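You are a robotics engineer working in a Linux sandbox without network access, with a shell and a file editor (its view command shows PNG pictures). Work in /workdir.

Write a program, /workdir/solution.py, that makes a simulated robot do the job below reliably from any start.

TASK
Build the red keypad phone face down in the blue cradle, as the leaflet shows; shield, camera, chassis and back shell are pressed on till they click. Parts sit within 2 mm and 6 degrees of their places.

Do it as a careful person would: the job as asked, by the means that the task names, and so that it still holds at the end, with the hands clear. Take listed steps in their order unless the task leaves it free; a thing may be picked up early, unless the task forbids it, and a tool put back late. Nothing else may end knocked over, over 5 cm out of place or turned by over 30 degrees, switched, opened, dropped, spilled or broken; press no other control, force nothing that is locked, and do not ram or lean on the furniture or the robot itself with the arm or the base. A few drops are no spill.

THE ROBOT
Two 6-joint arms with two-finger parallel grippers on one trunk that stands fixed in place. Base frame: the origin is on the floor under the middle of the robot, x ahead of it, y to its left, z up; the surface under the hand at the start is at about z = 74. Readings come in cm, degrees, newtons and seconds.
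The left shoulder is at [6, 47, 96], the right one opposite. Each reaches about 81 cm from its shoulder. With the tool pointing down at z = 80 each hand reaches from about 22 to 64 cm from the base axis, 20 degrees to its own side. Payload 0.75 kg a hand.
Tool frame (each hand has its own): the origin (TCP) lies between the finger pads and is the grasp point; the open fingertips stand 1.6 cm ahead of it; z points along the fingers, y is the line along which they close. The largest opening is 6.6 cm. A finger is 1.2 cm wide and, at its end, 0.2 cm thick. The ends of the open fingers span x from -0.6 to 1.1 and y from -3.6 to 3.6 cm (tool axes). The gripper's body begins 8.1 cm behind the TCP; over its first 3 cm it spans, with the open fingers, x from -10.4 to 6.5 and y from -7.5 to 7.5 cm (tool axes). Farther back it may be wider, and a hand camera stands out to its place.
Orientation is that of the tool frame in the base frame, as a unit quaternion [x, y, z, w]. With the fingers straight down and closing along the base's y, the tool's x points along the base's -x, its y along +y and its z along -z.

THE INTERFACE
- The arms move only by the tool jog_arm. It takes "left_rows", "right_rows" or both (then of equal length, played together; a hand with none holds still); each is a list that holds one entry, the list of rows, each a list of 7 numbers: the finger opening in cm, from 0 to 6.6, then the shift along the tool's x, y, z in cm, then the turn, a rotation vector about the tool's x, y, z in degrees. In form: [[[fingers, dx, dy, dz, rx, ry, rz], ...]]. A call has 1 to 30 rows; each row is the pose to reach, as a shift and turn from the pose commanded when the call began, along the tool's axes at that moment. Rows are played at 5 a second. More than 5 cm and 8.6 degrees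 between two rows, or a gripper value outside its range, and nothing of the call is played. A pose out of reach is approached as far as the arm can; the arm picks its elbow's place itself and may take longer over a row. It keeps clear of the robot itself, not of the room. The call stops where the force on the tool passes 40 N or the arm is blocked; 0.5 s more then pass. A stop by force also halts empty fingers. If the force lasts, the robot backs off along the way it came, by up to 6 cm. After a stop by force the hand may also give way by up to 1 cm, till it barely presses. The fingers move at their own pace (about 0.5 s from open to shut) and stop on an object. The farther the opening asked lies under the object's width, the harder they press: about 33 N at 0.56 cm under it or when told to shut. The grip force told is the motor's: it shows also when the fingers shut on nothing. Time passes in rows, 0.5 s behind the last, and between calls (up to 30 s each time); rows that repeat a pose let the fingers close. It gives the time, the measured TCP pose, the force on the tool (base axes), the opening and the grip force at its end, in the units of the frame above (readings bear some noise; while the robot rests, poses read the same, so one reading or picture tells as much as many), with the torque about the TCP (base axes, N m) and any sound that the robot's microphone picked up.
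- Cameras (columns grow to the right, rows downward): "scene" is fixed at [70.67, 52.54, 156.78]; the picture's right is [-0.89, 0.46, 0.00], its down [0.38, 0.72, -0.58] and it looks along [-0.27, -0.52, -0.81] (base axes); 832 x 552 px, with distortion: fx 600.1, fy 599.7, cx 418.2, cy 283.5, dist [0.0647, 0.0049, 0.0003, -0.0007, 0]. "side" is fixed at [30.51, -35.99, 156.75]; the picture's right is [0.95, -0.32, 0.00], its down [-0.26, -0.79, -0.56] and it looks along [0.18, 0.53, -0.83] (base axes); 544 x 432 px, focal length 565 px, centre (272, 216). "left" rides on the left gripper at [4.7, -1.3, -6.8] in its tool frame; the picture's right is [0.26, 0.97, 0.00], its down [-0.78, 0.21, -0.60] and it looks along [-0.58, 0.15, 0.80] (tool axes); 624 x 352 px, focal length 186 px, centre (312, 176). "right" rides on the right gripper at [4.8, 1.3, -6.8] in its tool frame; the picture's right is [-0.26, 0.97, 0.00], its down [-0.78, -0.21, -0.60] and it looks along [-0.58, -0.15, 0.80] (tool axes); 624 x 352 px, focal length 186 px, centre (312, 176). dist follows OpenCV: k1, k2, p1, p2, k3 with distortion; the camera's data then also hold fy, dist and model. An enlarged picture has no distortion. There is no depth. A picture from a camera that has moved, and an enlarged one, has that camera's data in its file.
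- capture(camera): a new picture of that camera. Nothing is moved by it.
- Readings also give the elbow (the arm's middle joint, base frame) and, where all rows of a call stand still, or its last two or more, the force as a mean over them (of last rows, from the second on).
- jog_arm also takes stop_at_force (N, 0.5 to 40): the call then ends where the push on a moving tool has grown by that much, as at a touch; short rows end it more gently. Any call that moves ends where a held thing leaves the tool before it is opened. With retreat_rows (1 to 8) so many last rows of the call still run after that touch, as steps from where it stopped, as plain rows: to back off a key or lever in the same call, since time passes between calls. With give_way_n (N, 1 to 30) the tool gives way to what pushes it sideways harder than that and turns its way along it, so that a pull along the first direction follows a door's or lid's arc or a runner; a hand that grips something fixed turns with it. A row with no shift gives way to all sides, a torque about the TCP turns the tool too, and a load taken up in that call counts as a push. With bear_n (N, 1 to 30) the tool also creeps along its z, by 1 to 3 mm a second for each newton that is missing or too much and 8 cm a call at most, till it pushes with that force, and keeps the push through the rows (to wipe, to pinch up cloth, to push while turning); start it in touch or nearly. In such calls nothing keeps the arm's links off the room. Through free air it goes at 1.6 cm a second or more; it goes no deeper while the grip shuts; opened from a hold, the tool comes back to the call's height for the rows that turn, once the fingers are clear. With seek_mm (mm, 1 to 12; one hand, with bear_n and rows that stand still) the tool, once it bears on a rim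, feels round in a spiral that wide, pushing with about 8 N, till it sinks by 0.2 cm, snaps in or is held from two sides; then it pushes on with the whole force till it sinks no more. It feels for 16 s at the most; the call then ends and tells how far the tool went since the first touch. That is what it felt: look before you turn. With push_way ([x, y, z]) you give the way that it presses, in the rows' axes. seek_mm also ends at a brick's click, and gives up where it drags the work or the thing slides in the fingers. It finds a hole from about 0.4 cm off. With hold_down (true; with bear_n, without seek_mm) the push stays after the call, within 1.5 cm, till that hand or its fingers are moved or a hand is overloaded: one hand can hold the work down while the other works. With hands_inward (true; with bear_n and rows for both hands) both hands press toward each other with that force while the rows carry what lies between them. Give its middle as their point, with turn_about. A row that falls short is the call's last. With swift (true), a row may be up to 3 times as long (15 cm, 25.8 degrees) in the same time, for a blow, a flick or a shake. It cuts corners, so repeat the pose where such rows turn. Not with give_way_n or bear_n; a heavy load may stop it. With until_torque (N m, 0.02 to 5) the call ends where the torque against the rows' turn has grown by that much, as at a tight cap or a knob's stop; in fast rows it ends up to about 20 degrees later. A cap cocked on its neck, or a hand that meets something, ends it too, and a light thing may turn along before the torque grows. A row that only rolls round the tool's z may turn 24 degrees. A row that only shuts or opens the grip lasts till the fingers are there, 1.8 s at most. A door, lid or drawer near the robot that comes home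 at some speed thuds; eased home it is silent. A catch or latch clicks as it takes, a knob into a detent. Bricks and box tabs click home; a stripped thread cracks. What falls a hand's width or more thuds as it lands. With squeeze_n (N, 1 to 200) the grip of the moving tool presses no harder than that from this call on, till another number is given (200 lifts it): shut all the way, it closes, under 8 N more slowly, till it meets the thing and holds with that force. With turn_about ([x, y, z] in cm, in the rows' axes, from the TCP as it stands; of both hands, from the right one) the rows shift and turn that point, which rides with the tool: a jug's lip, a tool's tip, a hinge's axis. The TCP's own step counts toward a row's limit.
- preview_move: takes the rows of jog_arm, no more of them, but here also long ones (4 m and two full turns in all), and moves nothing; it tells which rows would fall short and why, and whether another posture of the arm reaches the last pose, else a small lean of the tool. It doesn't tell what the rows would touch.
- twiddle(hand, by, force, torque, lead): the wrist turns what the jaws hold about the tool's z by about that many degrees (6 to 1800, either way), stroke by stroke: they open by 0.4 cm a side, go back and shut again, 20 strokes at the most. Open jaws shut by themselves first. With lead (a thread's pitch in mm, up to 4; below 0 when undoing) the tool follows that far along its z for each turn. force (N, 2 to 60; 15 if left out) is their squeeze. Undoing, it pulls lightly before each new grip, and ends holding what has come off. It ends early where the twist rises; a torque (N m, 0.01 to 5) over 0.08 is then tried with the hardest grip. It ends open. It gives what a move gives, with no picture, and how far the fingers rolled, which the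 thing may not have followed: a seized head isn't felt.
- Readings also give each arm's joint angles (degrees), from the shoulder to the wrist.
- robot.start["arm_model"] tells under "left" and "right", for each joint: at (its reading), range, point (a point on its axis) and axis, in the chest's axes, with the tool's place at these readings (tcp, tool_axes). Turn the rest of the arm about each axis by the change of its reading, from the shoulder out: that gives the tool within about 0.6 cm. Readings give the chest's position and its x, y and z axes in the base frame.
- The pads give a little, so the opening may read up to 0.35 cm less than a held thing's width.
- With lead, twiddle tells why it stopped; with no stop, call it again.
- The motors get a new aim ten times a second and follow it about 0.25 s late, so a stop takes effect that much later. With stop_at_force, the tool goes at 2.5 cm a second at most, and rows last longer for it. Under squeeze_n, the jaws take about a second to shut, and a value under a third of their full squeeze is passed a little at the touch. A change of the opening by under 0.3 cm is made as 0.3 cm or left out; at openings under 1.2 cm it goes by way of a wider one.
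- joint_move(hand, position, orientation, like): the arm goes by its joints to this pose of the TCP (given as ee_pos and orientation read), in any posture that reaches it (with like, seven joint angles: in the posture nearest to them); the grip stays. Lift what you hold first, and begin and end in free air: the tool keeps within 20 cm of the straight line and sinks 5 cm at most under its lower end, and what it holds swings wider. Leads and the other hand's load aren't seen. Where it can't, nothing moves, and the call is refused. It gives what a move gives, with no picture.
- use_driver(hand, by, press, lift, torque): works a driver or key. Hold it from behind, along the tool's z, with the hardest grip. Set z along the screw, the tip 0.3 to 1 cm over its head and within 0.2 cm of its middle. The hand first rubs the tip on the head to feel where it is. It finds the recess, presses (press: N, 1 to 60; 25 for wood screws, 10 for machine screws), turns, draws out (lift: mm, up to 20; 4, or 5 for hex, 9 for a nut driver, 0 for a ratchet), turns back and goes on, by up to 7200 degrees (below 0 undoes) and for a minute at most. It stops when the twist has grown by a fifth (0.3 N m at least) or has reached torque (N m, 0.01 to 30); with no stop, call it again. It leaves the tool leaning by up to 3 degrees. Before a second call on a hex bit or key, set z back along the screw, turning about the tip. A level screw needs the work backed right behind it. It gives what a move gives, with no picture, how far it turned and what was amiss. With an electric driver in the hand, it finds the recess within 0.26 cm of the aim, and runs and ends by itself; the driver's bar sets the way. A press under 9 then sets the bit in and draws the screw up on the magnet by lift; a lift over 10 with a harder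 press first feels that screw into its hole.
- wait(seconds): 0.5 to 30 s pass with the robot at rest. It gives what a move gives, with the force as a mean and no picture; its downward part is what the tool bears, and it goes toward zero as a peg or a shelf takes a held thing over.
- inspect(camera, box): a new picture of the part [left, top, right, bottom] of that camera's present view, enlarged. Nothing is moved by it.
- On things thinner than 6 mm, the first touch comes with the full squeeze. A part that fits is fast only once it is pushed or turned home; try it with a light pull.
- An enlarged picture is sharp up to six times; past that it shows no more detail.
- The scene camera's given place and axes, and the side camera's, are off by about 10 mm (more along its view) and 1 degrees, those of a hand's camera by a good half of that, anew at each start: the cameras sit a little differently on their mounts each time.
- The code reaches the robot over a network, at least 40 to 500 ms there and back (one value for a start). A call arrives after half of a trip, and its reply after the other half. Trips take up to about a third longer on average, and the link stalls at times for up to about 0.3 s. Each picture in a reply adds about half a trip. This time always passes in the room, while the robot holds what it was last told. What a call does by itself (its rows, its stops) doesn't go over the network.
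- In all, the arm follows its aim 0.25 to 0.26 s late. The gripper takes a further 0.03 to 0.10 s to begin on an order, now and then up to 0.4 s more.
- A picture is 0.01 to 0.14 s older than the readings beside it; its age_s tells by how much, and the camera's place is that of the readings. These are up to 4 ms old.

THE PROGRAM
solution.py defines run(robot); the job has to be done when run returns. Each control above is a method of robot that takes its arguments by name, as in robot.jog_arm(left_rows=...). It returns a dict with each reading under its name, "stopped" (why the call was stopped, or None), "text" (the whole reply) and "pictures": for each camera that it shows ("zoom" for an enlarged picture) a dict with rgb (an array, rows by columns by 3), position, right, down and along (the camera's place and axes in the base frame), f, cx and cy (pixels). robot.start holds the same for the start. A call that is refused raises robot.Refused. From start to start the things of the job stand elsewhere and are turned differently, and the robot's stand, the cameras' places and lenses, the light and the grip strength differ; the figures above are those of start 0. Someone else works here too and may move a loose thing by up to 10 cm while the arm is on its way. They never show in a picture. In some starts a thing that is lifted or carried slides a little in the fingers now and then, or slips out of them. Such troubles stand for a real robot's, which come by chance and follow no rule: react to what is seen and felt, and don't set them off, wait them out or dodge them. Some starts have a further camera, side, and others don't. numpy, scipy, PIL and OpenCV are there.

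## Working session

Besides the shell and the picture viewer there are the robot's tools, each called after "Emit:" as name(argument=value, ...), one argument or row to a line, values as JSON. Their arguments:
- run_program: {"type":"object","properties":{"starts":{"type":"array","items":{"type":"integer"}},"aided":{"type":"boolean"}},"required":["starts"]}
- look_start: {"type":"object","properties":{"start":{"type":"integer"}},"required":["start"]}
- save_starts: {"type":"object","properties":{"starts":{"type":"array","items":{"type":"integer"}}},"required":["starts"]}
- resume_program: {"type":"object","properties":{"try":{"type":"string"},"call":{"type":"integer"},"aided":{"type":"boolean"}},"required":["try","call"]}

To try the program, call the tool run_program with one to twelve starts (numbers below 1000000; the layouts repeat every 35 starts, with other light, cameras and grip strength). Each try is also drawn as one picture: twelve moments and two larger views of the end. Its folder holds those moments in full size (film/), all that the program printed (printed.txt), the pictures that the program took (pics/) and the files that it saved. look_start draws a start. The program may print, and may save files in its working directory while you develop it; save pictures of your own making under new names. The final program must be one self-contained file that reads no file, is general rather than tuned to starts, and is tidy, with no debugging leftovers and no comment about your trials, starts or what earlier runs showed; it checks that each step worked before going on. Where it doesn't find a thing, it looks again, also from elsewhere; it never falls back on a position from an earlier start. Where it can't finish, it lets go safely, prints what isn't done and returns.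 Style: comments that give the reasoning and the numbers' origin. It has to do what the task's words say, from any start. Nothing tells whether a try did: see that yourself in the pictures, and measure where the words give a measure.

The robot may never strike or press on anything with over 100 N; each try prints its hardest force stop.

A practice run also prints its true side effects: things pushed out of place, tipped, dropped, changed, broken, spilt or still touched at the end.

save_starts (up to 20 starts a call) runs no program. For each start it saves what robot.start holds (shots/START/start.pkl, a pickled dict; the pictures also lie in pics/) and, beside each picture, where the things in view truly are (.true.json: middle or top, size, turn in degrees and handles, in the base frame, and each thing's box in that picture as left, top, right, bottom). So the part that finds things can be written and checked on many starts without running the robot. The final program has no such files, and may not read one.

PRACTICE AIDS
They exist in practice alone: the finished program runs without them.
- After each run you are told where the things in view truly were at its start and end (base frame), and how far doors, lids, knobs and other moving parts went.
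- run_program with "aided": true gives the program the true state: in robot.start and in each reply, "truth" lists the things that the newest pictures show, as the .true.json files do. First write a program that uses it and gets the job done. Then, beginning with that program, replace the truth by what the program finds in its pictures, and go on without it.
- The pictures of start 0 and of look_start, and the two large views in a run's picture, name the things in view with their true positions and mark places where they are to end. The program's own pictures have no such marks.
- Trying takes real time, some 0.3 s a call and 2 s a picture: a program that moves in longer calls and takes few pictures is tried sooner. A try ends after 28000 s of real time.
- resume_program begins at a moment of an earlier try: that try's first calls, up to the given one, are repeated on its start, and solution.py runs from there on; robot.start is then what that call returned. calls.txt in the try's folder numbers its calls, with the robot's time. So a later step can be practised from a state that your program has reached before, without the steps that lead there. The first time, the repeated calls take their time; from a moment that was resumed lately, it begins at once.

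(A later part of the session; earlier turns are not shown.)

```bash
cd /workdir; cat > /tmp/a.py <<'E'
import json,pickle,glob,numpy as np
for s in range(35):
    T={}
    for f in glob.glob(f'shots/{s}/pics/*.true.json'):
        for t in json.load(open(f))['things']: T[t['name']]=t
    d=pickle.load(open(f'shots/{s}/start.pkl','rb'))
    print('==',s,list(d['pictures']),d['left_ee_pos'],d['right_ee_pos'],d['chest position'],d['pictures']['scene']['position'],d['pictures']['scene']['rgb'].shape,d['pictures']['scene']['f'],d['pictures']['left']['f'],d['pictures']['left']['rgb'].shape)
    print('   ','; '.join(f"{k.split()[-1]} {v['centre']} {v['yaw']}" for k,v in sorted(T.items())))
E
python3 /tmp/a.py
```

```text
== 0 ['scene', 'right', 'left', 'side'] [40.44, 35.97, 99.82] [34.89, -5.91, 98.79] [-0.01, -0.01, 96.01] [ 70.67  52.54 156.78] (552, 832, 3) 600.1 186.1 (352, 624, 3)
    microphone [39.7, -5.8, 74.6] -101.0; motor [44.9, 3.8, 74.6] -85.0; module [54.1, -15.0, 74.9] -112.0; module [40.3, 38.5, 75.3] -90.0; capsule [44.2, 27.2, 74.6] -84.0; housing [53.0, 22.0, 75.6] -90.0; board [53.0, 2.0, 75.3] -90.0; chassis [53.0, 31.0, 75.7] -90.0; column [57.0, -24.8, 83.3] -90.0; shield [40.5, -1.3, 75.3] -90.0; shell [53.0, -7.0, 75.5] -90.0; loudspeaker [49.7, 37.2, 74.7] -84.0; keypad [40.5, 22.0, 75.4] -90.0; clip [40.3, -26.0, 75.8] -90.0; lamp [39.9, 31.5, 74.7] -92.0; battery [40.3, -12.4, 75.4] -86.0
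== 1 ['scene', 'right', 'left', 'side'] [33.25, 12.24, 101.33] [32.07, -15.05, 103.0] [0.01, 0.0, 96.01] [ 21.27  66.03 129.43] (552, 832, 3) 742.8 186.1 (352, 624, 3)
    microphone [41.7, -22.4, 74.6] -83.0; motor [43.7, -15.2, 74.6] -91.0; module [51.9, -27.6, 74.9] -89.0; module [40.5, 23.8, 75.3] -90.0; capsule [44.1, 13.3, 74.6] -106.0; housing [53.0, 7.0, 75.6] -90.0; board [53.0, -13.0, 75.3] -90.0; chassis [53.0, 16.0, 75.7] -90.0; column [57.0, -39.8, 83.3] -90.0; shield [40.2, -16.4, 75.3] -106.0; shell [53.0, -22.0, 75.5] -90.0; loudspeaker [55.2, 24.2, 74.7] -97.0; keypad [40.5, 7.0, 75.4] -90.0; clip [40.3, -41.0, 75.8] -90.0; lamp [44.5, 16.7, 74.7] -96.0; battery [40.5, -27.2, 75.4] -90.0
== 2 ['scene', 'right', 'left', 'side'] [43.61, 36.54, 97.98] [35.22, -2.53, 97.16] [0.01, -0.02, 96.01] [ 65.86 -40.14 144.26] (552, 832, 3) 614.5 186.1 (352, 624, 3)
    microphone [41.8, -5.3, 74.6] -108.0; motor [40.2, 5.0, 74.6] -89.0; module [50.4, -12.9, 74.9] -98.0; module [40.5, 38.8, 75.3] -90.0; capsule [43.7, 27.0, 74.6] -116.0; housing [53.0, 22.0, 75.6] -90.0; board [53.0, 2.0, 75.3] -90.0; chassis [53.0, 31.0, 75.7] -90.0; column [57.0, -24.8, 83.3] -90.0; shield [44.8, -0.8, 74.6] -89.0; shell [53.0, -7.0, 75.5] -90.0; loudspeaker [54.8, 38.8, 74.7] -76.0; keypad [40.5, 22.0, 75.4] -90.0; clip [40.3, -26.0, 75.8] -90.0; lamp [42.1, 30.5, 74.7] -111.0; battery [42.2, -12.1, 75.4] -86.0
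== 3 ['scene', 'right', 'left', 'side'] [37.74, 18.08, 98.55] [26.39, -12.02, 108.36] [-0.01, 0.0, 95.99] [  8.89 -60.86 130.49] (552, 832, 3) 737.7 186.1 (352, 624, 3)
    microphone [44.0, -23.1, 74.6] -95.0; motor [47.0, -10.7, 74.6] -92.0; module [61.8, -29.0, 74.9] -102.0; module [45.5, 23.8, 75.3] -90.0; capsule [49.0, 16.2, 74.6] -99.0; housing [58.0, 7.0, 75.6] -90.0; board [57.7, -13.0, 75.3] -86.0; chassis [58.0, 16.0, 75.7] -90.0; shield [48.6, -19.7, 74.6] -88.0; shell [58.0, -22.0, 75.5] -90.0; loudspeaker [53.7, 23.9, 74.7] -93.0; keypad [45.5, 7.0, 75.4] -90.0; frame [48.8, 50.5, 76.0] -90.0; cover [48.8, 50.5, 76.3] -90.0; lamp [46.0, 16.6, 74.7] -77.0; battery [45.5, -27.2, 75.4] -90.0
== 4 ['scene', 'right', 'left', 'side'] [39.15, 28.75, 97.82] [34.91, -5.91, 99.5] [0.01, 0.0, 96.0] [  2.78 100.31 157.73] (552, 832, 3) 742.8 186.1 (352, 624, 3)
    microphone [46.8, -12.2, 74.6] -100.0; motor [41.6, 5.0, 74.6] -87.0; module [51.9, -12.3, 74.9] -71.0; module [40.5, 38.8, 75.3] -90.0; capsule [44.5, 34.2, 74.6] -94.0; housing [53.0, 22.0, 75.6] -90.0; board [52.8, 1.9, 75.3] -90.0; chassis [53.0, 31.0, 75.7] -90.0; column [57.0, -24.8, 83.3] -90.0; shield [43.3, -0.4, 74.6] -113.0; shell [53.0, -7.0, 75.5] -90.0; loudspeaker [56.4, 38.8, 74.7] -72.0; keypad [40.5, 22.0, 75.4] -90.0; clip [40.3, -26.0, 75.8] -90.0; lamp [40.9, 31.7, 74.7] -97.0; battery [40.5, -12.2, 75.4] -90.0
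== 5 ['scene', 'right', 'left', 'side'] [38.27, 30.6, 102.17] [34.18, -9.05, 102.86] [-0.01, 0.0, 96.01] [ 64.81 -50.34 143.1 ] (552, 832, 3) 642.6 186.1 (352, 624, 3)
    microphone [48.5, -9.8, 74.6] -89.0; motor [44.1, -1.2, 74.6] -77.0; module [51.7, -19.8, 74.9] -63.0; module [45.5, 33.8, 75.3] -90.0; capsule [48.5, 22.4, 74.6] -100.0; housing [58.0, 17.0, 75.6] -90.0; board [58.0, -3.0, 75.3] -90.0; chassis [58.0, 26.0, 75.7] -90.0; column [62.0, -29.8, 83.3] -90.0; shield [48.5, -5.0, 74.6] -72.0; shell [58.0, -12.0, 75.5] -90.0; loudspeaker [55.6, 33.7, 75.4] -76.0; keypad [45.5, 17.0, 75.4] -90.0; clip [45.3, -31.0, 75.8] -90.0; lamp [43.9, 21.9, 74.7] -88.0; battery [45.5, -17.2, 75.4] -90.0
== 6 ['scene', 'right', 'left', 'side'] [32.08, 15.05, 106.2] [42.86, -75.13, 94.59] [-0.01, 0.0, 96.0] [ -4.39 -64.91 165.63] (552, 832, 3) 742.8 186.1 (352, 624, 3)
    microphone [49.4, -8.0, 74.6] -111.0; motor [46.7, -5.2, 74.6] -87.0; module [60.2, -25.0, 74.9] -102.0; module [45.5, 28.8, 75.3] -90.0; capsule [45.8, 22.5, 75.3] -106.0; housing [58.0, 12.0, 75.6] -90.0; board [58.0, -8.0, 75.3] -90.0; chassis [58.0, 21.0, 75.7] -90.0; base [53.5, -66.0, 76.5] -90.0; lens [64.0, -80.8, 77.0] -90.0; shield [49.0, -12.7, 74.6] -90.0; shell [58.2, -16.9, 75.5] -92.0; loudspeaker [56.0, 28.8, 75.4] -90.0; keypad [45.5, 12.0, 75.4] -90.0; lamp [48.9, 19.1, 74.7] -104.0; battery [46.6, -22.3, 75.4] -97.0
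== 7 ['scene', 'right', 'left', 'side'] [37.5, 18.48, 99.98] [27.97, -7.64, 104.9] [-0.01, 0.01, 96.02] [ 56.29 -47.03 154.02] (552, 832, 3) 649.3 186.1 (352, 624, 3)
    microphone [44.9, -17.9, 74.6] -103.0; motor [43.9, -8.3, 74.6] -92.0; module [52.0, -24.0, 74.9] -75.0; module [45.5, 28.8, 75.3] -90.0; capsule [49.3, 18.4, 74.6] -64.0; housing [58.0, 12.0, 75.6] -90.0; board [58.0, -8.0, 75.3] -90.0; chassis [58.0, 21.0, 75.7] -90.0; shield [48.4, -14.8, 74.6] -99.0; shell [58.0, -17.0, 75.5] -90.0; loudspeaker [57.6, 27.5, 74.7] -74.0; keypad [45.5, 12.0, 75.4] -90.0; clip [45.3, -36.0, 75.8] -90.0; lamp [45.5, 18.0, 75.4] -90.0; battery [44.7, -22.2, 75.4] -95.0
== 8 ['scene', 'right', 'left', 'side'] [42.28, 34.7, 105.7] [27.96, -7.68, 107.05] [-0.01, 0.01, 96.0] [ 61.79 -43.78 147.46] (552, 832, 3) 583.2 186.1 (352, 624, 3)
    microphone [40.1, -12.6, 74.6] -79.0; motor [44.9, -4.7, 74.6] -75.0; module [50.4, -20.3, 75.1] -87.0; module [40.5, 33.8, 75.3] -90.0; capsule [42.5, 27.2, 74.6] -96.0; housing [53.0, 17.0, 75.6] -90.0; board [53.0, -3.0, 75.3] -90.0; chassis [53.0, 26.0, 75.7] -90.0; shield [41.5, -6.1, 75.0] -91.0; shell [53.0, -12.0, 75.5] -90.0; loudspeaker [52.8, 33.9, 75.0] -92.0; keypad [40.5, 17.0, 75.4] -90.0; frame [43.8, 60.5, 76.0] -90.0; cover [43.8, 60.5, 76.3] -90.0; lamp [39.5, 25.5, 74.7] -82.0; battery [40.5, -17.2, 75.4] -90.0
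== 9 ['scene', 'right', 'left', 'side'] [34.13, 24.21, 104.51] [34.07, -9.68, 102.12] [0.0, -0.01, 95.99] [ 30.72  72.73 136.65] (552, 832, 3) 672.9 186.1 (352, 624, 3)
    microphone [48.7, -12.1, 74.6] -87.0; motor [44.3, -2.7, 74.6] -93.0; module [50.9, -18.2, 74.9] -124.0; module [45.5, 33.8, 75.3] -90.0; capsule [48.9, 25.8, 74.6] -100.0; housing [58.0, 17.0, 75.6] -90.0; board [58.0, -3.0, 75.3] -90.0; chassis [58.0, 26.0, 75.7] -90.0; column [62.0, -29.8, 83.3] -90.0; shield [49.0, -7.9, 74.6] -91.0; shell [58.0, -12.0, 75.5] -90.0; loudspeaker [61.4, 33.2, 74.7] -120.0; keypad [45.5, 17.0, 75.4] -90.0; clip [45.3, -31.0, 75.8] -90.0; lamp [44.8, 25.7, 74.7] -81.0; battery [45.1, -17.3, 75.4] -81.0
== 10 ['scene', 'right', 'left', 'side'] [36.16, 25.83, 107.32] [34.91, -5.89, 100.77] [-0.0, 0.01, 95.99] [ 68.7   92.   162.33] (552, 832, 3) 742.8 186.1 (352, 624, 3)
    microphone [44.1, -9.4, 74.6] -79.0; motor [44.3, -6.4, 74.6] -99.0; module [47.6, -19.1, 74.9] -97.0; module [40.8, 34.2, 75.3] -89.0; capsule [39.3, 27.1, 74.6] -97.0; housing [53.0, 17.0, 75.6] -90.0; board [53.0, -3.0, 75.3] -90.0; chassis [53.0, 26.0, 75.7] -90.0; column [57.0, -29.8, 83.3] -90.0; shield [40.5, -6.3, 75.3] -90.0; shell [52.9, -12.0, 75.5] -90.0; loudspeaker [50.7, 32.2, 74.7] -115.0; keypad [40.5, 17.0, 75.4] -90.0; clip [40.3, -31.0, 75.8] -90.0; lamp [44.2, 22.9, 74.7] -90.0; battery [41.8, -17.4, 75.4] -85.0
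== 11 ['scene', 'right', 'left', 'side'] [36.61, 20.25, 100.3] [34.43, -8.26, 98.4] [0.0, 0.01, 96.0] [ 67.06  45.65 155.52] (552, 832, 3) 550.1 186.1 (352, 624, 3)
    microphone [38.7, -12.4, 74.6] -90.0; motor [39.9, -0.1, 74.6] -86.0; module [43.4, -10.4, 74.9] -96.0; module [40.5, 33.8, 75.3] -90.0; capsule [44.5, 21.8, 74.6] -100.0; housing [53.0, 17.0, 75.6] -90.0; board [53.0, -3.0, 75.3] -90.0; chassis [53.0, 26.0, 75.7] -90.0; column [57.0, -29.8, 83.3] -90.0; shield [44.3, -2.5, 74.6] -87.0; shell [53.0, -12.0, 75.5] -90.0; loudspeaker [54.5, 32.7, 74.7] -75.0; keypad [40.5, 17.0, 75.4] -90.0; clip [40.3, -31.0, 75.8] -90.0; lamp [43.7, 28.0, 74.7] -72.0; battery [40.5, -17.2, 75.4] -90.0
== 12 ['scene', 'right', 'left', 'side'] [38.37, 26.51, 98.11] [34.7, -6.89, 99.67] [-0.0, 0.0, 96.01] [ 65.76  55.14 148.32] (552, 832, 3) 603.1 186.1 (352, 624, 3)
    microphone [48.3, -17.2, 74.6] -76.0; motor [45.4, -4.9, 74.6] -99.0; module [55.1, -22.7, 74.9] -115.0; module [45.5, 28.8, 75.3] -90.0; capsule [51.8, 27.9, 74.6] -103.0; housing [58.3, 11.9, 75.6] -87.0; board [58.0, -8.0, 75.3] -90.0; chassis [58.0, 21.0, 75.7] -90.0; shield [45.5, -11.3, 75.3] -90.0; shell [58.0, -17.0, 75.5] -90.0; loudspeaker [56.8, 27.0, 74.7] -83.0; keypad [45.5, 12.0, 75.4] -90.0; frame [48.8, 55.5, 76.0] -90.0; cover [48.8, 55.5, 76.3] -90.0; lamp [46.5, 19.4, 74.7] -87.0; battery [45.5, -22.2, 75.4] -90.0
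== 13 ['scene', 'right', 'left', 'side'] [42.67, 26.39, 97.54] [32.71, -13.52, 105.5] [-0.01, 0.0, 96.0] [ 77.41  55.62 143.27] (552, 832, 3) 640.1 186.1 (352, 624, 3)
    microphone [44.8, -15.0, 74.6] -96.0; motor [45.5, -8.3, 74.6] -65.0; module [58.3, -25.1, 74.9] -83.0; module [45.5, 28.8, 75.3] -90.0; capsule [51.6, 27.7, 74.6] -88.0; housing [58.0, 12.0, 75.6] -90.0; board [58.0, -8.0, 75.3] -90.0; chassis [58.0, 21.0, 75.7] -90.0; shield [48.9, -15.1, 74.6] -101.0; shell [58.0, -17.0, 75.5] -90.0; loudspeaker [54.9, 26.7, 74.7] -85.0; keypad [45.5, 12.0, 75.4] -90.0; frame [48.8, 55.5, 76.0] -90.0; cover [48.8, 55.5, 76.3] -90.0; lamp [44.2, 21.8, 74.7] -100.0; battery [45.5, -22.2, 75.4] -90.0
== 14 ['scene', 'right', 'left', 'side'] [32.89, 13.13, 104.4] [27.23, -9.95, 107.8] [0.0, -0.01, 96.0] [ 11.78  64.69 134.87] (552, 832, 3) 692.0 186.1 (352, 624, 3)
    microphone [39.6, -17.5, 74.6] -80.0; motor [43.4, -10.0, 74.6] -88.0; module [44.4, -18.0, 74.9] -68.0; module [40.5, 28.8, 75.3] -90.0; capsule [44.2, 16.8, 74.6] -93.0; housing [53.0, 12.0, 75.6] -90.0; board [53.0, -8.0, 75.3] -90.0; chassis [53.0, 21.0, 75.7] -90.0; shield [39.5, -11.3, 75.0] -89.0; shell [53.0, -17.0, 75.5] -90.0; loudspeaker [43.5, 22.9, 74.7] -94.0; keypad [40.5, 12.0, 75.4] -90.0; clip [40.3, -36.0, 75.8] -90.0; lamp [40.6, 17.2, 75.0] -105.0; battery [40.5, -22.2, 75.4] -90.0
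== 15 ['scene', 'right', 'left', 'side'] [43.71, 26.61, 97.89] [28.66, -4.62, 105.47] [0.0, -0.01, 95.99] [ 13.41 105.88 146.45] (552, 832, 3) 742.8 186.1 (352, 624, 3)
    microphone [40.8, -12.3, 75.0] -103.0; motor [41.0, -2.3, 74.6] -107.0; module [45.7, -20.6, 74.9] -92.0; module [40.5, 33.8, 75.3] -90.0; capsule [43.5, 26.9, 74.6] -92.0; housing [53.0, 17.0, 75.6] -90.0; board [52.7, -3.1, 75.3] -87.0; chassis [53.0, 26.0, 75.7] -90.0; leaflet [75.7, 16.5, 87.3] -89.0; shield [40.5, -6.3, 75.3] -90.0; shell [53.0, -12.0, 75.5] -90.0; loudspeaker [55.6, 32.1, 74.7] -103.0; keypad [40.5, 17.0, 75.4] -90.0; cover [43.8, 60.5, 76.3] -90.0; lamp [40.5, 23.0, 75.4] -90.0; battery [39.7, -17.1, 75.4] -88.0
== 16 ['scene', 'right', 'left', 'side'] [38.89, 30.09, 103.8] [28.89, -2.34, 104.08] [0.0, -0.0, 96.0] [  4.56  70.76 137.43] (552, 832, 3) 721.7 186.1 (352, 624, 3)
    microphone [39.0, -5.8, 74.6] -80.0; motor [40.1, 4.4, 75.0] -69.0; module [56.0, -12.5, 74.9] -97.0; module [40.5, 39.0, 75.3] -87.0; capsule [39.4, 32.2, 74.8] -87.0; housing [53.0, 22.0, 75.6] -90.0; board [53.0, 2.0, 75.3] -90.0; chassis [53.0, 31.0, 75.7] -90.0; column [57.0, -24.8, 83.3] -90.0; shield [41.7, -1.5, 75.0] -92.0; shell [53.0, -7.0, 75.5] -90.0; loudspeaker [54.7, 38.1, 74.7] -91.0; keypad [40.7, 21.7, 75.4] -94.0; clip [40.3, -26.0, 75.8] -90.0; lamp [44.4, 29.7, 74.7] -92.0; battery [41.7, -11.9, 75.4] -89.0
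== 17 ['scene', 'right', 'left', 'side'] [38.5, 23.67, 102.44] [42.79, -75.23, 94.87] [-0.0, -0.01, 96.0] [ 20.44 -92.46 158.76] (552, 832, 3) 513.5 186.1 (352, 624, 3)
    microphone [46.9, -14.6, 74.6] -75.0; motor [44.0, -6.5, 74.6] -87.0; module [60.3, -23.8, 74.9] -117.0; module [45.5, 28.8, 75.3] -90.0; capsule [48.0, 22.6, 74.6] -97.0; housing [58.0, 12.0, 75.6] -90.0; board [58.0, -8.0, 75.3] -90.0; chassis [58.0, 21.0, 75.7] -90.0; base [53.5, -66.0, 76.5] -90.0; lens [64.0, -80.8, 77.0] -90.0; shield [49.2, -9.5, 74.6] -71.0; shell [58.0, -17.0, 75.5] -90.0; loudspeaker [59.6, 28.4, 74.7] -105.0; keypad [45.5, 12.0, 75.4] -90.0; lamp [47.7, 17.5, 74.7] -79.0; battery [45.5, -22.2, 75.4] -90.0
== 18 ['scene', 'right', 'left', 'side'] [31.64, 15.93, 104.04] [38.81, -15.41, 98.22] [0.0, 0.0, 96.02] [ 29.39  54.75 150.19] (552, 832, 3) 706.9 186.1 (352, 624, 3)
    microphone [45.4, -12.5, 74.9] -70.0; motor [49.9, -6.6, 74.6] -94.0; module [59.2, -22.7, 74.9] -90.0; module [45.5, 28.8, 75.3] -90.0; capsule [48.3, 22.7, 74.6] -98.0; housing [57.7, 12.3, 75.6] -90.0; board [58.0, -8.0, 75.3] -90.0; chassis [58.0, 21.0, 75.7] -90.0; column [62.0, -34.8, 83.3] -90.0; shield [48.7, -16.7, 74.6] -95.0; shell [58.0, -17.0, 75.5] -90.0; loudspeaker [55.6, 28.2, 75.2] -73.0; keypad [45.5, 12.0, 75.4] -90.0; clip [45.3, -36.0, 75.8] -90.0; lamp [45.7, 17.0, 74.7] -94.0; battery [45.5, -22.2, 75.4] -90.0
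== 19 ['scene', 'right', 'left', 'side'] [36.21, 20.84, 99.1] [34.11, -9.41, 101.5] [-0.01, -0.0, 96.02] [ 40.41 -65.71 132.42] (552, 832, 3) 714.9 186.1 (352, 624, 3)
    microphone [50.1, -6.9, 74.6] -84.0; motor [48.2, -1.2, 74.6] -66.0; module [48.4, -12.5, 74.9] -106.0; module [45.5, 33.8, 75.3] -90.0; capsule [49.0, 28.1, 74.6] -85.0; housing [58.0, 17.0, 75.6] -90.0; board [58.0, -3.0, 75.3] -90.0; chassis [58.0, 26.0, 75.7] -90.0; shield [46.5, -7.3, 74.9] -127.0; shell [58.0, -12.0, 75.5] -90.0; loudspeaker [60.5, 33.1, 74.7] -74.0; keypad [45.5, 17.0, 75.4] -90.0; clip [45.3, -36.5, 75.8] -90.0; lamp [46.7, 24.2, 74.7] -107.0; battery [44.7, -17.3, 75.4] -94.0
== 20 ['scene', 'right', 'left', 'side'] [33.62, 11.12, 100.68] [38.11, -17.24, 98.8] [-0.0, -0.01, 95.99] [ 49.09  55.5  145.95] (552, 832, 3) 681.9 186.1 (352, 624, 3)
    microphone [46.4, -21.4, 74.7] -90.0; motor [44.5, -12.3, 74.6] -112.0; module [48.8, -19.9, 74.9] -80.0; module [45.5, 23.8, 75.3] -90.0; capsule [46.6, 17.5, 74.6] -84.0; housing [58.0, 7.0, 75.6] -90.0; board [58.0, -13.0, 75.3] -90.0; chassis [58.0, 16.0, 75.7] -90.0; column [62.0, -39.8, 83.3] -90.0; shield [45.0, -16.7, 75.1] -88.0; shell [58.0, -22.0, 75.5] -90.0; loudspeaker [58.5, 22.8, 74.7] -70.0; keypad [45.5, 7.0, 75.4] -90.0; clip [45.3, -41.0, 75.8] -90.0; lamp [46.6, 14.3, 74.7] -103.0; battery [47.2, -27.0, 75.4] -90.0
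== 21 ['scene', 'right', 'left', 'side'] [33.09, 25.62, 105.89] [34.79, -6.42, 101.95] [-0.01, 0.01, 96.02] [ 23.15  75.84 137.08] (552, 832, 3) 684.8 186.1 (352, 624, 3)
    microphone [44.4, -5.9, 74.6] -88.0; motor [48.1, 5.0, 74.6] -88.0; module [52.9, -14.1, 75.0] -106.0; module [45.5, 38.8, 75.3] -90.0; capsule [49.1, 29.1, 74.6] -88.0; housing [58.0, 22.0, 75.6] -90.0; board [57.8, 2.0, 75.3] -90.0; chassis [58.0, 31.0, 75.7] -90.0; column [62.0, -24.8, 83.3] -90.0; shield [46.8, -0.6, 75.0] -74.0; shell [57.8, -6.8, 75.5] -92.0; loudspeaker [52.0, 37.9, 74.7] -100.0; keypad [45.5, 22.0, 75.4] -90.0; clip [45.3, -26.0, 75.8] -90.0; lamp [45.5, 28.0, 75.4] -90.0; battery [45.5, -12.2, 75.4] -90.0
== 22 ['scene', 'right', 'left', 'side'] [35.78, 21.76, 102.94] [26.7, -11.3, 107.08] [0.01, 0.01, 95.99] [ 27.84 -49.4  148.34] (552, 832, 3) 614.3 186.1 (352, 624, 3)
    microphone [43.8, -15.2, 74.6] -94.0; motor [49.8, -6.7, 74.6] -88.0; module [55.0, -23.0, 74.9] -107.0; module [45.5, 28.8, 75.3] -90.0; capsule [58.0, 27.2, 74.6] -88.0; housing [58.0, 12.0, 75.6] -90.0; board [58.0, -8.0, 75.3] -90.0; chassis [58.0, 21.0, 75.7] -90.0; shield [47.0, -11.7, 74.9] -91.0; shell [58.0, -17.0, 75.5] -90.0; loudspeaker [61.9, 28.3, 74.7] -101.0; keypad [45.5, 12.0, 75.4] -90.0; clip [45.3, -36.0, 75.8] -90.0; cover [48.8, 55.5, 76.3] -90.0; lamp [44.3, 19.7, 74.7] -101.0; battery [45.5, -22.2, 75.4] -90.0
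== 23 ['scene', 'right', 'left', 'side'] [36.37, 20.69, 102.49] [28.14, -6.91, 105.84] [-0.0, 0.01, 96.0] [ 28.12 -54.2  141.62] (552, 832, 3) 715.8 186.1 (352, 624, 3)
    microphone [38.9, -12.2, 74.6] -99.0; motor [43.8, -1.0, 74.6] -81.0; module [57.2, -18.8, 74.9] -120.0; module [40.5, 33.8, 75.3] -90.0; capsule [44.6, 21.5, 74.6] -88.0; housing [53.0, 17.0, 75.6] -90.0; board [53.0, -3.0, 75.3] -90.0; chassis [53.0, 26.0, 75.7] -90.0; column [57.0, -29.8, 83.3] -90.0; shield [44.2, -5.7, 74.6] -84.0; shell [53.0, -12.0, 75.5] -90.0; loudspeaker [56.7, 32.9, 74.7] -116.0; keypad [40.5, 17.0, 75.4] -90.0; clip [40.3, -31.0, 75.8] -90.0; lamp [42.1, 27.0, 74.7] -72.0; battery [41.9, -16.9, 75.4] -91.0
== 24 ['scene', 'right', 'left', 'side'] [42.76, 32.86, 98.81] [28.11, -7.05, 105.88] [-0.0, 0.02, 95.99] [ 19.21  73.64 130.46] (552, 832, 3) 735.8 186.1 (352, 624, 3)
    microphone [41.3, -11.0, 74.6] -81.0; motor [43.9, -5.2, 74.6] -99.0; module [55.4, -20.0, 74.9] -81.0; module [40.8, 33.5, 75.3] -89.0; capsule [43.6, 26.4, 74.6] -106.0; housing [53.0, 17.0, 75.6] -90.0; board [53.0, -3.0, 75.3] -90.0; chassis [53.0, 26.0, 75.7] -90.0; shield [39.4, -6.2, 75.0] -89.0; shell [53.3, -12.0, 75.5] -89.0; loudspeaker [55.2, 31.7, 74.7] -111.0; keypad [40.5, 17.0, 75.4] -90.0; frame [43.8, 60.5, 76.0] -90.0; cover [43.8, 60.5, 76.3] -90.0; lamp [44.0, 22.5, 74.7] -85.0; battery [39.4, -17.0, 75.4] -89.0
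== 25 ['scene', 'right', 'left', 'side'] [36.58, 37.43, 100.78] [35.22, -3.69, 99.91] [0.0, 0.02, 96.0] [ -7.16 -22.24 142.49] (552, 832, 3) 742.8 186.1 (352, 624, 3)
    microphone [44.6, 1.7, 74.6] -80.0; motor [41.3, 5.9, 74.4] -80.0; module [47.8, -14.1, 74.9] -74.0; module [40.5, 38.8, 75.3] -90.0; capsule [42.5, 32.4, 74.6] -94.0; housing [53.0, 22.0, 75.6] -90.0; board [53.0, 2.0, 75.3] -90.0; chassis [53.0, 31.0, 75.7] -90.0; column [57.0, -24.8, 83.3] -90.0; shield [41.2, -1.4, 75.1] -85.0; shell [53.0, -7.0, 75.5] -90.0; loudspeaker [46.3, 39.0, 74.7] -85.0; keypad [40.5, 22.0, 75.4] -90.0; clip [40.3, -26.0, 75.8] -90.0; lamp [39.6, 31.0, 74.7] -72.0; battery [40.4, -12.0, 75.4] -88.0
== 26 ['scene', 'right', 'left', 'side'] [36.55, 20.4, 103.45] [33.77, -10.58, 100.53] [0.01, -0.0, 96.01] [ 56.42  47.49 155.59] (552, 832, 3) 595.3 186.1 (352, 624, 3)
    microphone [43.8, -17.6, 74.6] -93.0; motor [43.9, -5.6, 74.6] -80.0; module [50.7, -22.9, 74.9] -81.0; module [40.5, 28.8, 75.3] -90.0; capsule [39.3, 21.8, 74.6] -69.0; housing [53.0, 12.0, 75.6] -90.0; board [53.0, -8.0, 75.3] -90.0; chassis [53.0, 21.0, 75.7] -90.0; column [57.0, -34.8, 83.3] -90.0; shield [43.7, -13.2, 74.6] -87.0; shell [53.0, -17.0, 75.5] -90.0; loudspeaker [48.2, 28.0, 74.7] -79.0; keypad [40.7, 12.3, 75.4] -94.0; clip [40.3, -36.0, 75.8] -90.0; lamp [42.8, 23.5, 74.7] -90.0; battery [42.0, -22.5, 75.4] -93.0
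== 27 ['scene', 'right', 'left', 'side'] [36.7, 25.52, 103.03] [28.2, -6.57, 105.83] [-0.0, -0.0, 96.0] [ 22.24  73.6  134.69] (552, 832, 3) 642.3 186.1 (352, 624, 3)
    microphone [41.6, -10.5, 74.6] -100.0; motor [43.6, -0.5, 74.6] -88.0; module [50.1, -18.2, 75.1] -88.0; module [40.5, 33.8, 75.3] -90.0; capsule [46.3, 31.8, 74.6] -101.0; housing [53.0, 17.0, 75.6] -90.0; board [53.0, -3.0, 75.3] -90.0; chassis [53.0, 26.0, 75.7] -90.0; column [57.0, -29.8, 83.3] -90.0; shield [44.7, -5.5, 74.6] -85.0; shell [53.0, -12.0, 75.5] -90.0; loudspeaker [53.0, 31.8, 74.7] -97.0; keypad [40.5, 17.0, 75.4] -90.0; clip [40.3, -31.0, 75.8] -90.0; lamp [40.2, 24.8, 74.7] -121.0; battery [41.3, -17.4, 75.4] -88.0
== 28 ['scene', 'right', 'left', 'side'] [39.21, 23.32, 97.55] [28.65, -4.42, 106.77] [-0.0, 0.02, 96.0] [ 16.85 -55.92 133.44] (552, 832, 3) 716.5 186.1 (352, 624, 3)
    microphone [39.7, -11.3, 74.6] -91.0; motor [42.8, -0.4, 74.6] -96.0; module [45.6, -18.8, 74.9] -97.0; module [40.7, 34.1, 75.3] -88.0; capsule [44.3, 28.8, 74.6] -103.0; housing [53.0, 17.0, 75.6] -90.0; board [53.0, -3.0, 75.3] -90.0; chassis [53.0, 26.0, 75.7] -90.0; shield [41.6, -5.4, 75.0] -66.0; shell [53.0, -12.0, 75.5] -90.0; loudspeaker [49.3, 32.2, 74.7] -84.0; keypad [40.5, 17.0, 75.4] -90.0; clip [40.3, -31.0, 75.8] -90.0; cover [43.8, 60.5, 76.3] -90.0; lamp [42.8, 22.4, 74.7] -80.0; battery [40.5, -17.2, 75.4] -90.0
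== 29 ['scene', 'right', 'left', 'side'] [35.33, 22.47, 105.79] [28.88, -2.54, 107.87] [0.02, -0.0, 96.0] [ 55.57  54.64 153.31] (552, 832, 3) 567.5 186.1 (352, 624, 3)
    microphone [44.0, -9.9, 74.6] -108.0; motor [40.4, -3.4, 74.6] -87.0; module [47.9, -19.6, 74.9] -103.0; module [40.5, 33.8, 75.3] -90.0; capsule [50.8, 32.2, 74.6] -77.0; housing [53.0, 17.0, 75.6] -90.0; board [53.0, -3.0, 75.3] -90.0; chassis [53.0, 26.0, 75.7] -90.0; shield [44.3, -3.1, 74.6] -80.0; shell [53.0, -12.0, 75.5] -90.0; loudspeaker [54.7, 33.3, 74.7] -68.0; keypad [40.5, 17.0, 75.4] -90.0; clip [40.3, -31.0, 75.8] -90.0; lamp [41.4, 28.0, 75.0] -75.0; battery [40.5, -17.2, 75.4] -91.0
== 30 ['scene', 'right', 'left', 'side'] [33.11, 12.51, 104.68] [33.66, -11.01, 103.83] [0.0, -0.02, 95.99] [ 39.73 -66.17 142.3 ] (552, 832, 3) 658.3 186.1 (352, 624, 3)
    microphone [44.4, -19.8, 74.6] -96.0; motor [44.2, -10.3, 74.6] -75.0; module [57.3, -28.0, 74.9] -85.0; module [45.5, 23.8, 75.3] -90.0; capsule [49.3, 17.9, 74.6] -105.0; housing [58.0, 7.0, 75.6] -90.0; board [57.8, -12.9, 75.3] -95.0; chassis [58.0, 16.0, 75.7] -90.0; column [62.0, -39.8, 83.3] -90.0; shield [44.6, -16.0, 75.1] -98.0; shell [58.0, -22.0, 75.5] -90.0; loudspeaker [53.7, 23.3, 74.7] -85.0; keypad [45.5, 7.0, 75.4] -90.0; clip [45.3, -41.0, 75.8] -90.0; lamp [49.3, 14.2, 74.7] -83.0; battery [45.9, -27.6, 75.4] -93.0
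== 31 ['scene', 'right', 'left', 'side'] [30.8, 17.51, 107.42] [27.45, -9.33, 105.37] [0.01, -0.0, 96.0] [ 23.99  67.51 135.45] (552, 832, 3) 668.7 186.1 (352, 624, 3)
    microphone [44.3, -7.5, 74.6] -91.0; motor [39.6, -7.3, 74.6] -90.0; module [46.4, -23.5, 74.9] -119.0; module [40.5, 28.8, 75.3] -90.0; capsule [44.0, 20.3, 74.6] -72.0; housing [53.0, 12.0, 75.6] -90.0; board [53.0, -8.0, 75.3] -90.0; chassis [53.0, 21.0, 75.7] -90.0; shield [43.2, -11.4, 74.6] -96.0; shell [53.0, -17.0, 75.5] -90.0; loudspeaker [50.1, 28.7, 75.4] -87.0; keypad [40.5, 12.0, 75.4] -90.0; lamp [43.5, 23.6, 74.7] -99.0; battery [40.5, -22.2, 75.4] -90.0
== 32 ['scene', 'right', 'left', 'side'] [32.26, 14.71, 106.28] [27.97, -7.44, 105.98] [-0.01, 0.01, 96.0] [ 25.16 -20.31 166.21] (552, 832, 3) 742.8 186.1 (352, 624, 3)
    microphone [39.7, -17.2, 74.6] -88.0; motor [40.0, -7.8, 74.6] -98.0; module [43.3, -17.5, 74.9] -83.0; module [40.5, 28.8, 75.3] -90.0; capsule [42.1, 22.9, 74.6] -88.0; housing [53.0, 12.0, 75.6] -90.0; board [53.0, -8.0, 75.3] -90.0; chassis [53.0, 21.0, 75.7] -90.0; shield [41.6, -11.5, 75.0] -90.0; shell [53.0, -17.0, 75.5] -90.0; loudspeaker [52.3, 27.3, 74.7] -70.0; keypad [40.6, 12.1, 75.4] -85.0; clip [40.3, -36.0, 75.8] -90.0; lamp [42.1, 18.7, 74.7] -100.0; battery [40.5, -22.2, 75.4] -90.0
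== 33 ['scene', 'right', 'left', 'side'] [32.03, 15.12, 102.28] [42.78, -75.27, 94.89] [0.0, 0.01, 96.0] [ 11.23 -84.66 160.84] (552, 832, 3) 547.8 186.1 (352, 624, 3)
    microphone [44.7, -17.4, 74.6] -119.0; motor [47.8, -5.9, 74.6] -80.0; module [56.5, -22.9, 74.9] -64.0; module [45.5, 28.8, 75.3] -90.0; capsule [47.9, 21.5, 74.6] -100.0; housing [58.0, 12.0, 75.6] -90.0; board [58.0, -8.0, 75.3] -90.0; chassis [58.0, 21.0, 75.7] -90.0; base [53.5, -66.0, 76.5] -90.0; lens [64.0, -80.8, 77.0] -90.0; shield [46.4, -11.4, 75.1] -82.0; shell [57.7, -17.1, 75.5] -92.0; loudspeaker [51.5, 27.2, 74.7] -89.0; keypad [45.5, 12.0, 75.4] -90.0; lamp [44.7, 17.0, 74.7] -91.0; battery [45.2, -22.0, 75.4] -90.0
== 34 ['scene', 'right', 'left', 'side'] [31.94, 15.29, 103.13] [33.67, -10.93, 104.53] [0.0, -0.01, 96.02] [ 24.71 -63.93 140.6 ] (552, 832, 3) 742.1 186.1 (352, 624, 3)
    microphone [39.3, -14.5, 74.6] -86.0; motor [44.2, -8.1, 74.6] -100.0; module [55.8, -24.9, 74.9] -53.0; module [40.5, 28.8, 75.3] -90.0; capsule [43.3, 17.1, 74.6] -89.0; housing [53.0, 12.0, 75.6] -90.0; board [53.0, -8.0, 75.3] -90.0; chassis [53.1, 20.9, 75.7] -88.0; column [57.0, -34.8, 83.3] -90.0; shield [44.1, -12.2, 74.6] -96.0; shell [53.0, -17.0, 75.5] -90.0; loudspeaker [49.7, 28.7, 75.2] -80.0; keypad [40.5, 12.0, 75.4] -90.0; clip [40.3, -36.0, 75.8] -90.0; lamp [43.9, 20.9, 74.7] -78.0; battery [40.5, -22.2, 75.4] -90.0
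```

```bash
cd /workdir; cat > solution.py <<'E'
def run(robot):
    for cam,box in (("scene",[70,180,340,500]),("scene",[70,180,210,340]),("scene",[100,330,240,500]),("scene",[190,330,330,500]),("scene",[160,240,300,400]),("scene",[360,300,500,410]),("scene",[280,220,440,350]),("scene",[370,380,520,530]),("scene",[470,370,610,550]),("side",[360,20,544,350]),("side",[400,40,544,150]),("side",[360,110,460,220]),("side",[440,110,544,220]),("side",[380,190,480,300]),("side",[440,200,544,340])):
        r=robot.inspect(camera=cam,box=box)
        print(r['text'][:300],{k:(v.shape if k=='rgb' else v) for k,v in r['pictures']['zoom'].items()})
E
```

```text
(no output)
```

Emit:
run_program(
  starts=[0],
)

```text
start 0: the program ran to its end; ended at 4 s after 15 calls; force stops 0; side effects: none; picture: runs/003_start0/film.png
truly, at the start (base frame, cm): front housing middle [53.0, 22.0, 75.6], turned -90.0 degrees; display module middle [40.3, 38.5, 75.3], turned -90.0 degrees; rubber keypad middle [40.5, 22.0, 75.4], turned -90.0 degrees; earpiece capsule middle [44.2, 27.2, 74.6], turned -84.0 degrees; blue microphone middle [39.7, -5.8, 74.6], turned -101.0 degrees; green main board middle [53.0, 2.0, 75.3], turned -90.0 degrees; brass buzzer motor middle [44.9, 3.8, 74.6], turned -85.0 degrees; round loudspeaker middle [49.7, 37.2, 74.7], turned -84.0 degrees; white torch lamp middle [39.9, 31.5, 74.7], turned -92.0 degrees; yellow battery middle [40.3, -12.4, 75.4], turned -86.0 degrees; processor shield middle [40.5, -1.3, 75.3], turned -90.0 degrees; camera module middle [54.1, -15.0, 74.9], turned -112.0 degrees; grey chassis middle [53.0, 31.0, 75.7], turned -90.0 degrees; red back shell middle [53.0, -7.0, 75.5], turned -90.0 degrees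; stage clip middle [40.3, -26.0, 75.8], turned -90.0 degrees; microscope column middle [57.0, -24.8, 83.3], turned -90.0 degrees
truly, at the end (base frame, cm): front housing middle [53.0, 22.0, 75.6], turned -90.0 degrees; display module middle [40.3, 38.5, 75.3], turned -90.0 degrees; rubber keypad middle [40.5, 22.0, 75.4], turned -90.0 degrees; earpiece capsule middle [44.2, 27.2, 74.6], turned -84.0 degrees; blue microphone middle [39.7, -5.8, 74.6], turned -101.0 degrees; green main board middle [53.0, 2.0, 75.3], turned -90.0 degrees; brass buzzer motor middle [44.9, 3.8, 74.6], turned -85.0 degrees; round loudspeaker middle [49.7, 37.2, 74.7], turned -84.0 degrees; white torch lamp middle [39.9, 31.5, 74.7], turned -92.0 degrees; yellow battery middle [40.3, -12.4, 75.4], turned -86.0 degrees; processor shield middle [40.5, -1.3, 75.3], turned -90.0 degrees; camera module middle [54.1, -15.0, 74.9], turned -112.0 degrees; grey chassis middle [53.0, 31.0, 75.7], turned -90.0 degrees; red back shell middle [53.0, -7.0, 75.5], turned -90.0 degrees; stage clip middle [40.3, -26.0, 75.8], turned -90.0 degrees; microscope column middle [57.0, -24.8, 83.3], turned -90.0 degrees
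: 2541.4, 'cx': 661.2, 'cy': 268.9, 'age_s': 0.06, 'rgb': (550, 832, 3)}
3.73 times; it has an f, cx and cy of its own {'position': array([ 70.67,  52.54, 156.78]), 'right': array([-0.8861,  0.4635,  0.    ]), 'down': array([ 0.3762,  0.7192, -0.5842]), 'along': array([-0.2708, -0.5176, -0.8116]), 'f': 2236.2, 'cx': 316.3, 'cy': -358.6, 'age_s': 0.062, 'rgb': (550, 832, 3)}
3.10 times; it has an f, cx and cy of its own {'position': array([ 70.67,  52.54, 156.78]), 'right': array([-0.8861,  0.4635,  0.    ]), 'down': array([ 0.3762,  0.7192, -0.5842]), 'along': array([-0.2708, -0.5176, -0.8116]), 'f': 1863.0, 'cx': 40.9, 'cy': -266.8, 'age_s': 0.074, 'rgb': (550, 832, 3)}
1.31 times; it has an f, cx and cy of its own {'position': array([ 30.51, -35.99, 156.75]), 'right': array([ 0.9485, -0.3168,  0.    ]), 'down': array([-0.2628, -0.7869, -0.5583]), 'along': array([ 0.1769,  0.5296, -0.8296]), 'f': 740.2, 'cx': 187.9, 'cy': 256.6, 'age_s': 0.098, 'rgb': (432, 544, 3)}
3.78 times; it has an f, cx and cy of its own {'position': array([ 30.51, -35.99, 156.75]), 'right': array([ 0.9485, -0.3168,  0.    ]), 'down': array([-0.2628, -0.7869, -0.5583]), 'along': array([ 0.1769,  0.5296, -0.8296]), 'f': 2136.0, 'cx': -483.6, 'cy': 673.1, 'age_s': 0.09, 'rgb': (432, 544, 3)}
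3.93 times; it has an f, cx and cy of its own {'position': array([ 30.51, -35.99, 156.75]), 'right': array([ 0.9485, -0.3168,  0.    ]), 'down': array([-0.2628, -0.7869, -0.5583]), 'along': array([ 0.1769,  0.5296, -0.8296]), 'f': 2220.5, 'cx': -270.0, 'cy': 416.3, 'age_s': 0.092, 'rgb': (432, 544, 3)}
3.93 times; it has an f, cx and cy of its own {'position': array([ 30.51, -35.99, 156.75]), 'right': array([ 0.9485, -0.3168,  0.    ]), 'down': array([-0.2628, -0.7869, -0.5583]), 'along': array([ 0.1769,  0.5296, -0.8296]), 'f': 2220.5, 'cx': -524.2, 'cy': 416.3, 'age_s': 0.084, 'rgb': (432, 544, 3)}
3.93 times; it has an f, cx and cy of its own {'position': array([ 30.51, -35.99, 156.75]), 'right': array([ 0.9485, -0.3168,  0.    ]), 'down': array([-0.2628, -0.7869, -0.5583]), 'along': array([ 0.1769,  0.5296, -0.8296]), 'f': 2220.5, 'cx': -348.5, 'cy': 102.1, 'age_s': 0.076, 'rgb': (432, 544, 3)}
3.09 times; it has an f, cx and cy of its own {'position': array([ 30.51, -35.99, 156.75]), 'right': array([ 0.9485, -0.3168,  0.    ]), 'down': array([-0.2628, -0.7869, -0.5583]), 'along': array([ 0.1769,  0.5296, -0.8296]), 'f': 1744.7, 'cx': -295.3, 'cy': 49.4, 'age_s': 0.068, 'rgb': (432, 544, 3)}
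```

```bash
cd /workdir; ls -R runs | head -80; cat runs/003_start0/calls.txt
```

```text
runs:
003_start0

runs/003_start0:
calls.txt
film
film.png
pics
printed.txt
solution.py

runs/003_start0/film:
00_0s.png
01_0s.png
02_0s.png
03_0s.png
04_0s.png
05_0s.png
06_4s.png
07_4s.png
08_4s.png
09_4s.png
10_4s.png
11_4s.png

runs/003_start0/pics:
000_left.json
000_left.png
000_right.json
000_right.png
000_scene.json
000_scene.png
000_side.json
000_side.png
001_zoom.json
001_zoom.png
002_zoom.json
002_zoom.png
003_zoom.json
003_zoom.png
004_zoom.json
004_zoom.png
005_zoom.json
005_zoom.png
006_zoom.json
006_zoom.png
007_zoom.json
007_zoom.png
008_zoom.json
008_zoom.png
009_zoom.json
009_zoom.png
010_zoom.json
010_zoom.png
011_zoom.json
011_zoom.png
012_zoom.json
012_zoom.png
013_zoom.json
013_zoom.png
014_zoom.json
014_zoom.png
015_zoom.json
015_zoom.png
1 0.1 s inspect
2 0.4 s inspect
3 0.7 s inspect
4 0.9 s inspect
5 1.2 s inspect
6 1.5 s inspect
7 1.8 s inspect
8 2.0 s inspect
9 2.3 s inspect
10 2.6 s inspect
11 2.9 s inspect
12 3.1 s inspect
13 3.4 s inspect
14 3.6 s inspect
15 3.9 s inspect
```

View /workdir/runs/003_start0/film.png

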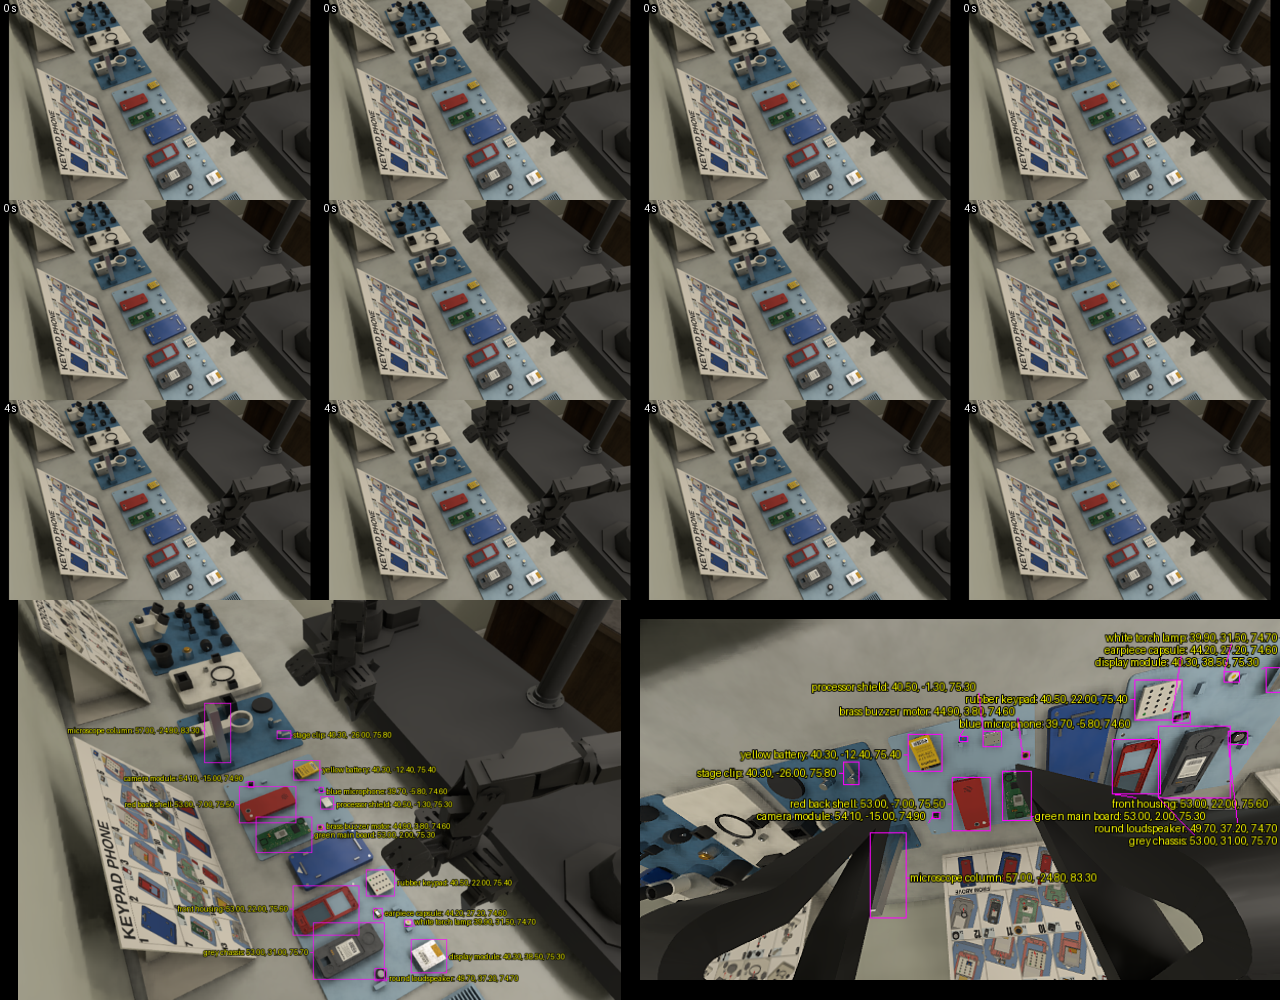

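View /workdir/runs/003_start0/pics/001_zoom.png

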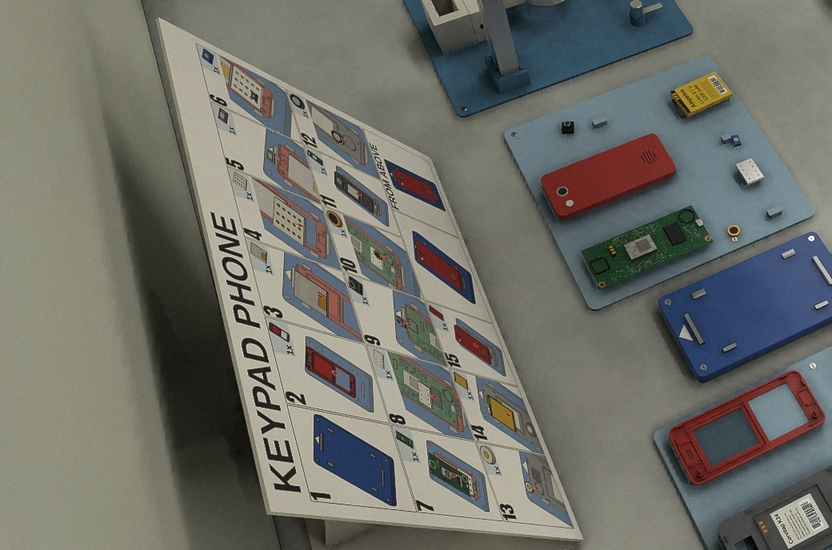

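View /workdir/runs/003_start0/pics/007_zoom.png

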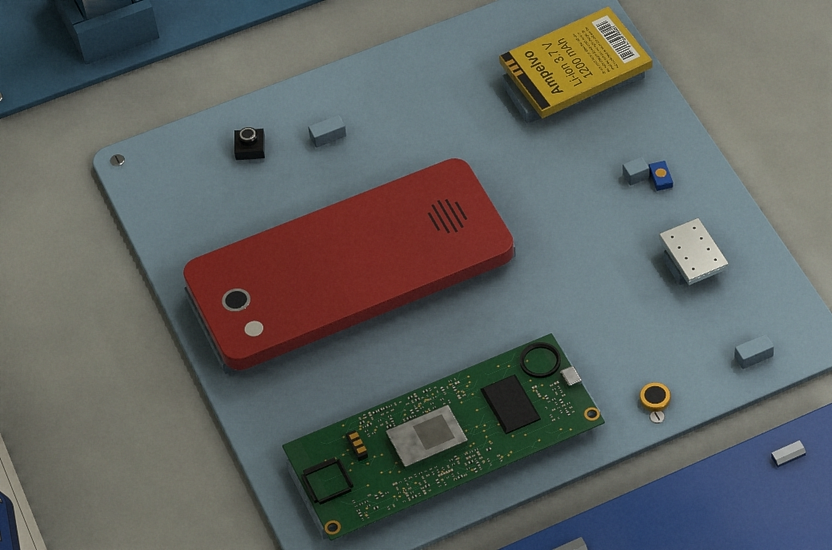

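View /workdir/runs/003_start0/pics/008_zoom.png

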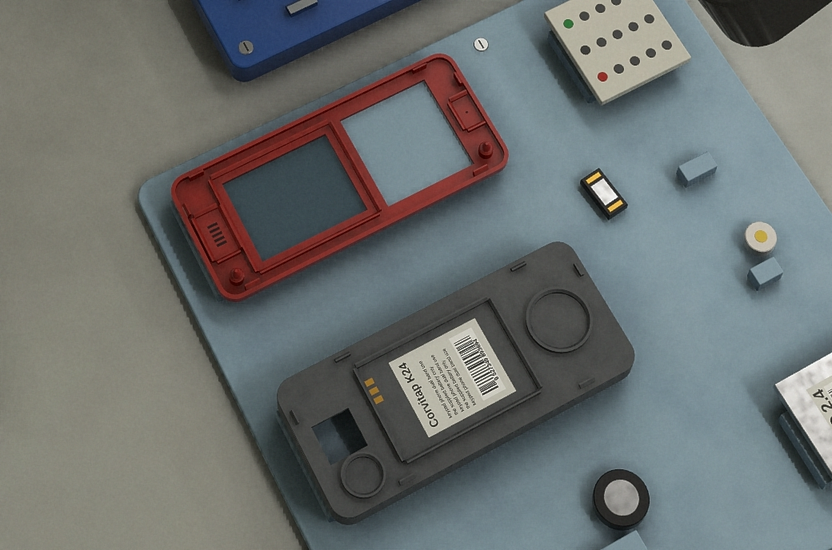

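```bash
cd /workdir; mkdir -p v; cat > /tmp/m.py <<'E'
import cv2,numpy as np,sys
ims=[cv2.resize(cv2.imread(f'shots/{s}/pics/000_scene.png'),(416,276),interpolation=cv2.INTER_AREA) for s in range(35)]
for i,m in enumerate(ims): cv2.putText(m,str(i),(5,20),0,0.7,(0,255,255),2)
ims.append(ims[0]*0)
for k in range(3):
    cv2.imwrite(f'v/m{k}.png',np.vstack([np.hstack(ims[k*12+r*4:k*12+r*4+4]) for r in range(3)]))
E
python3 /tmp/m.py
```

```text
(no output)
```

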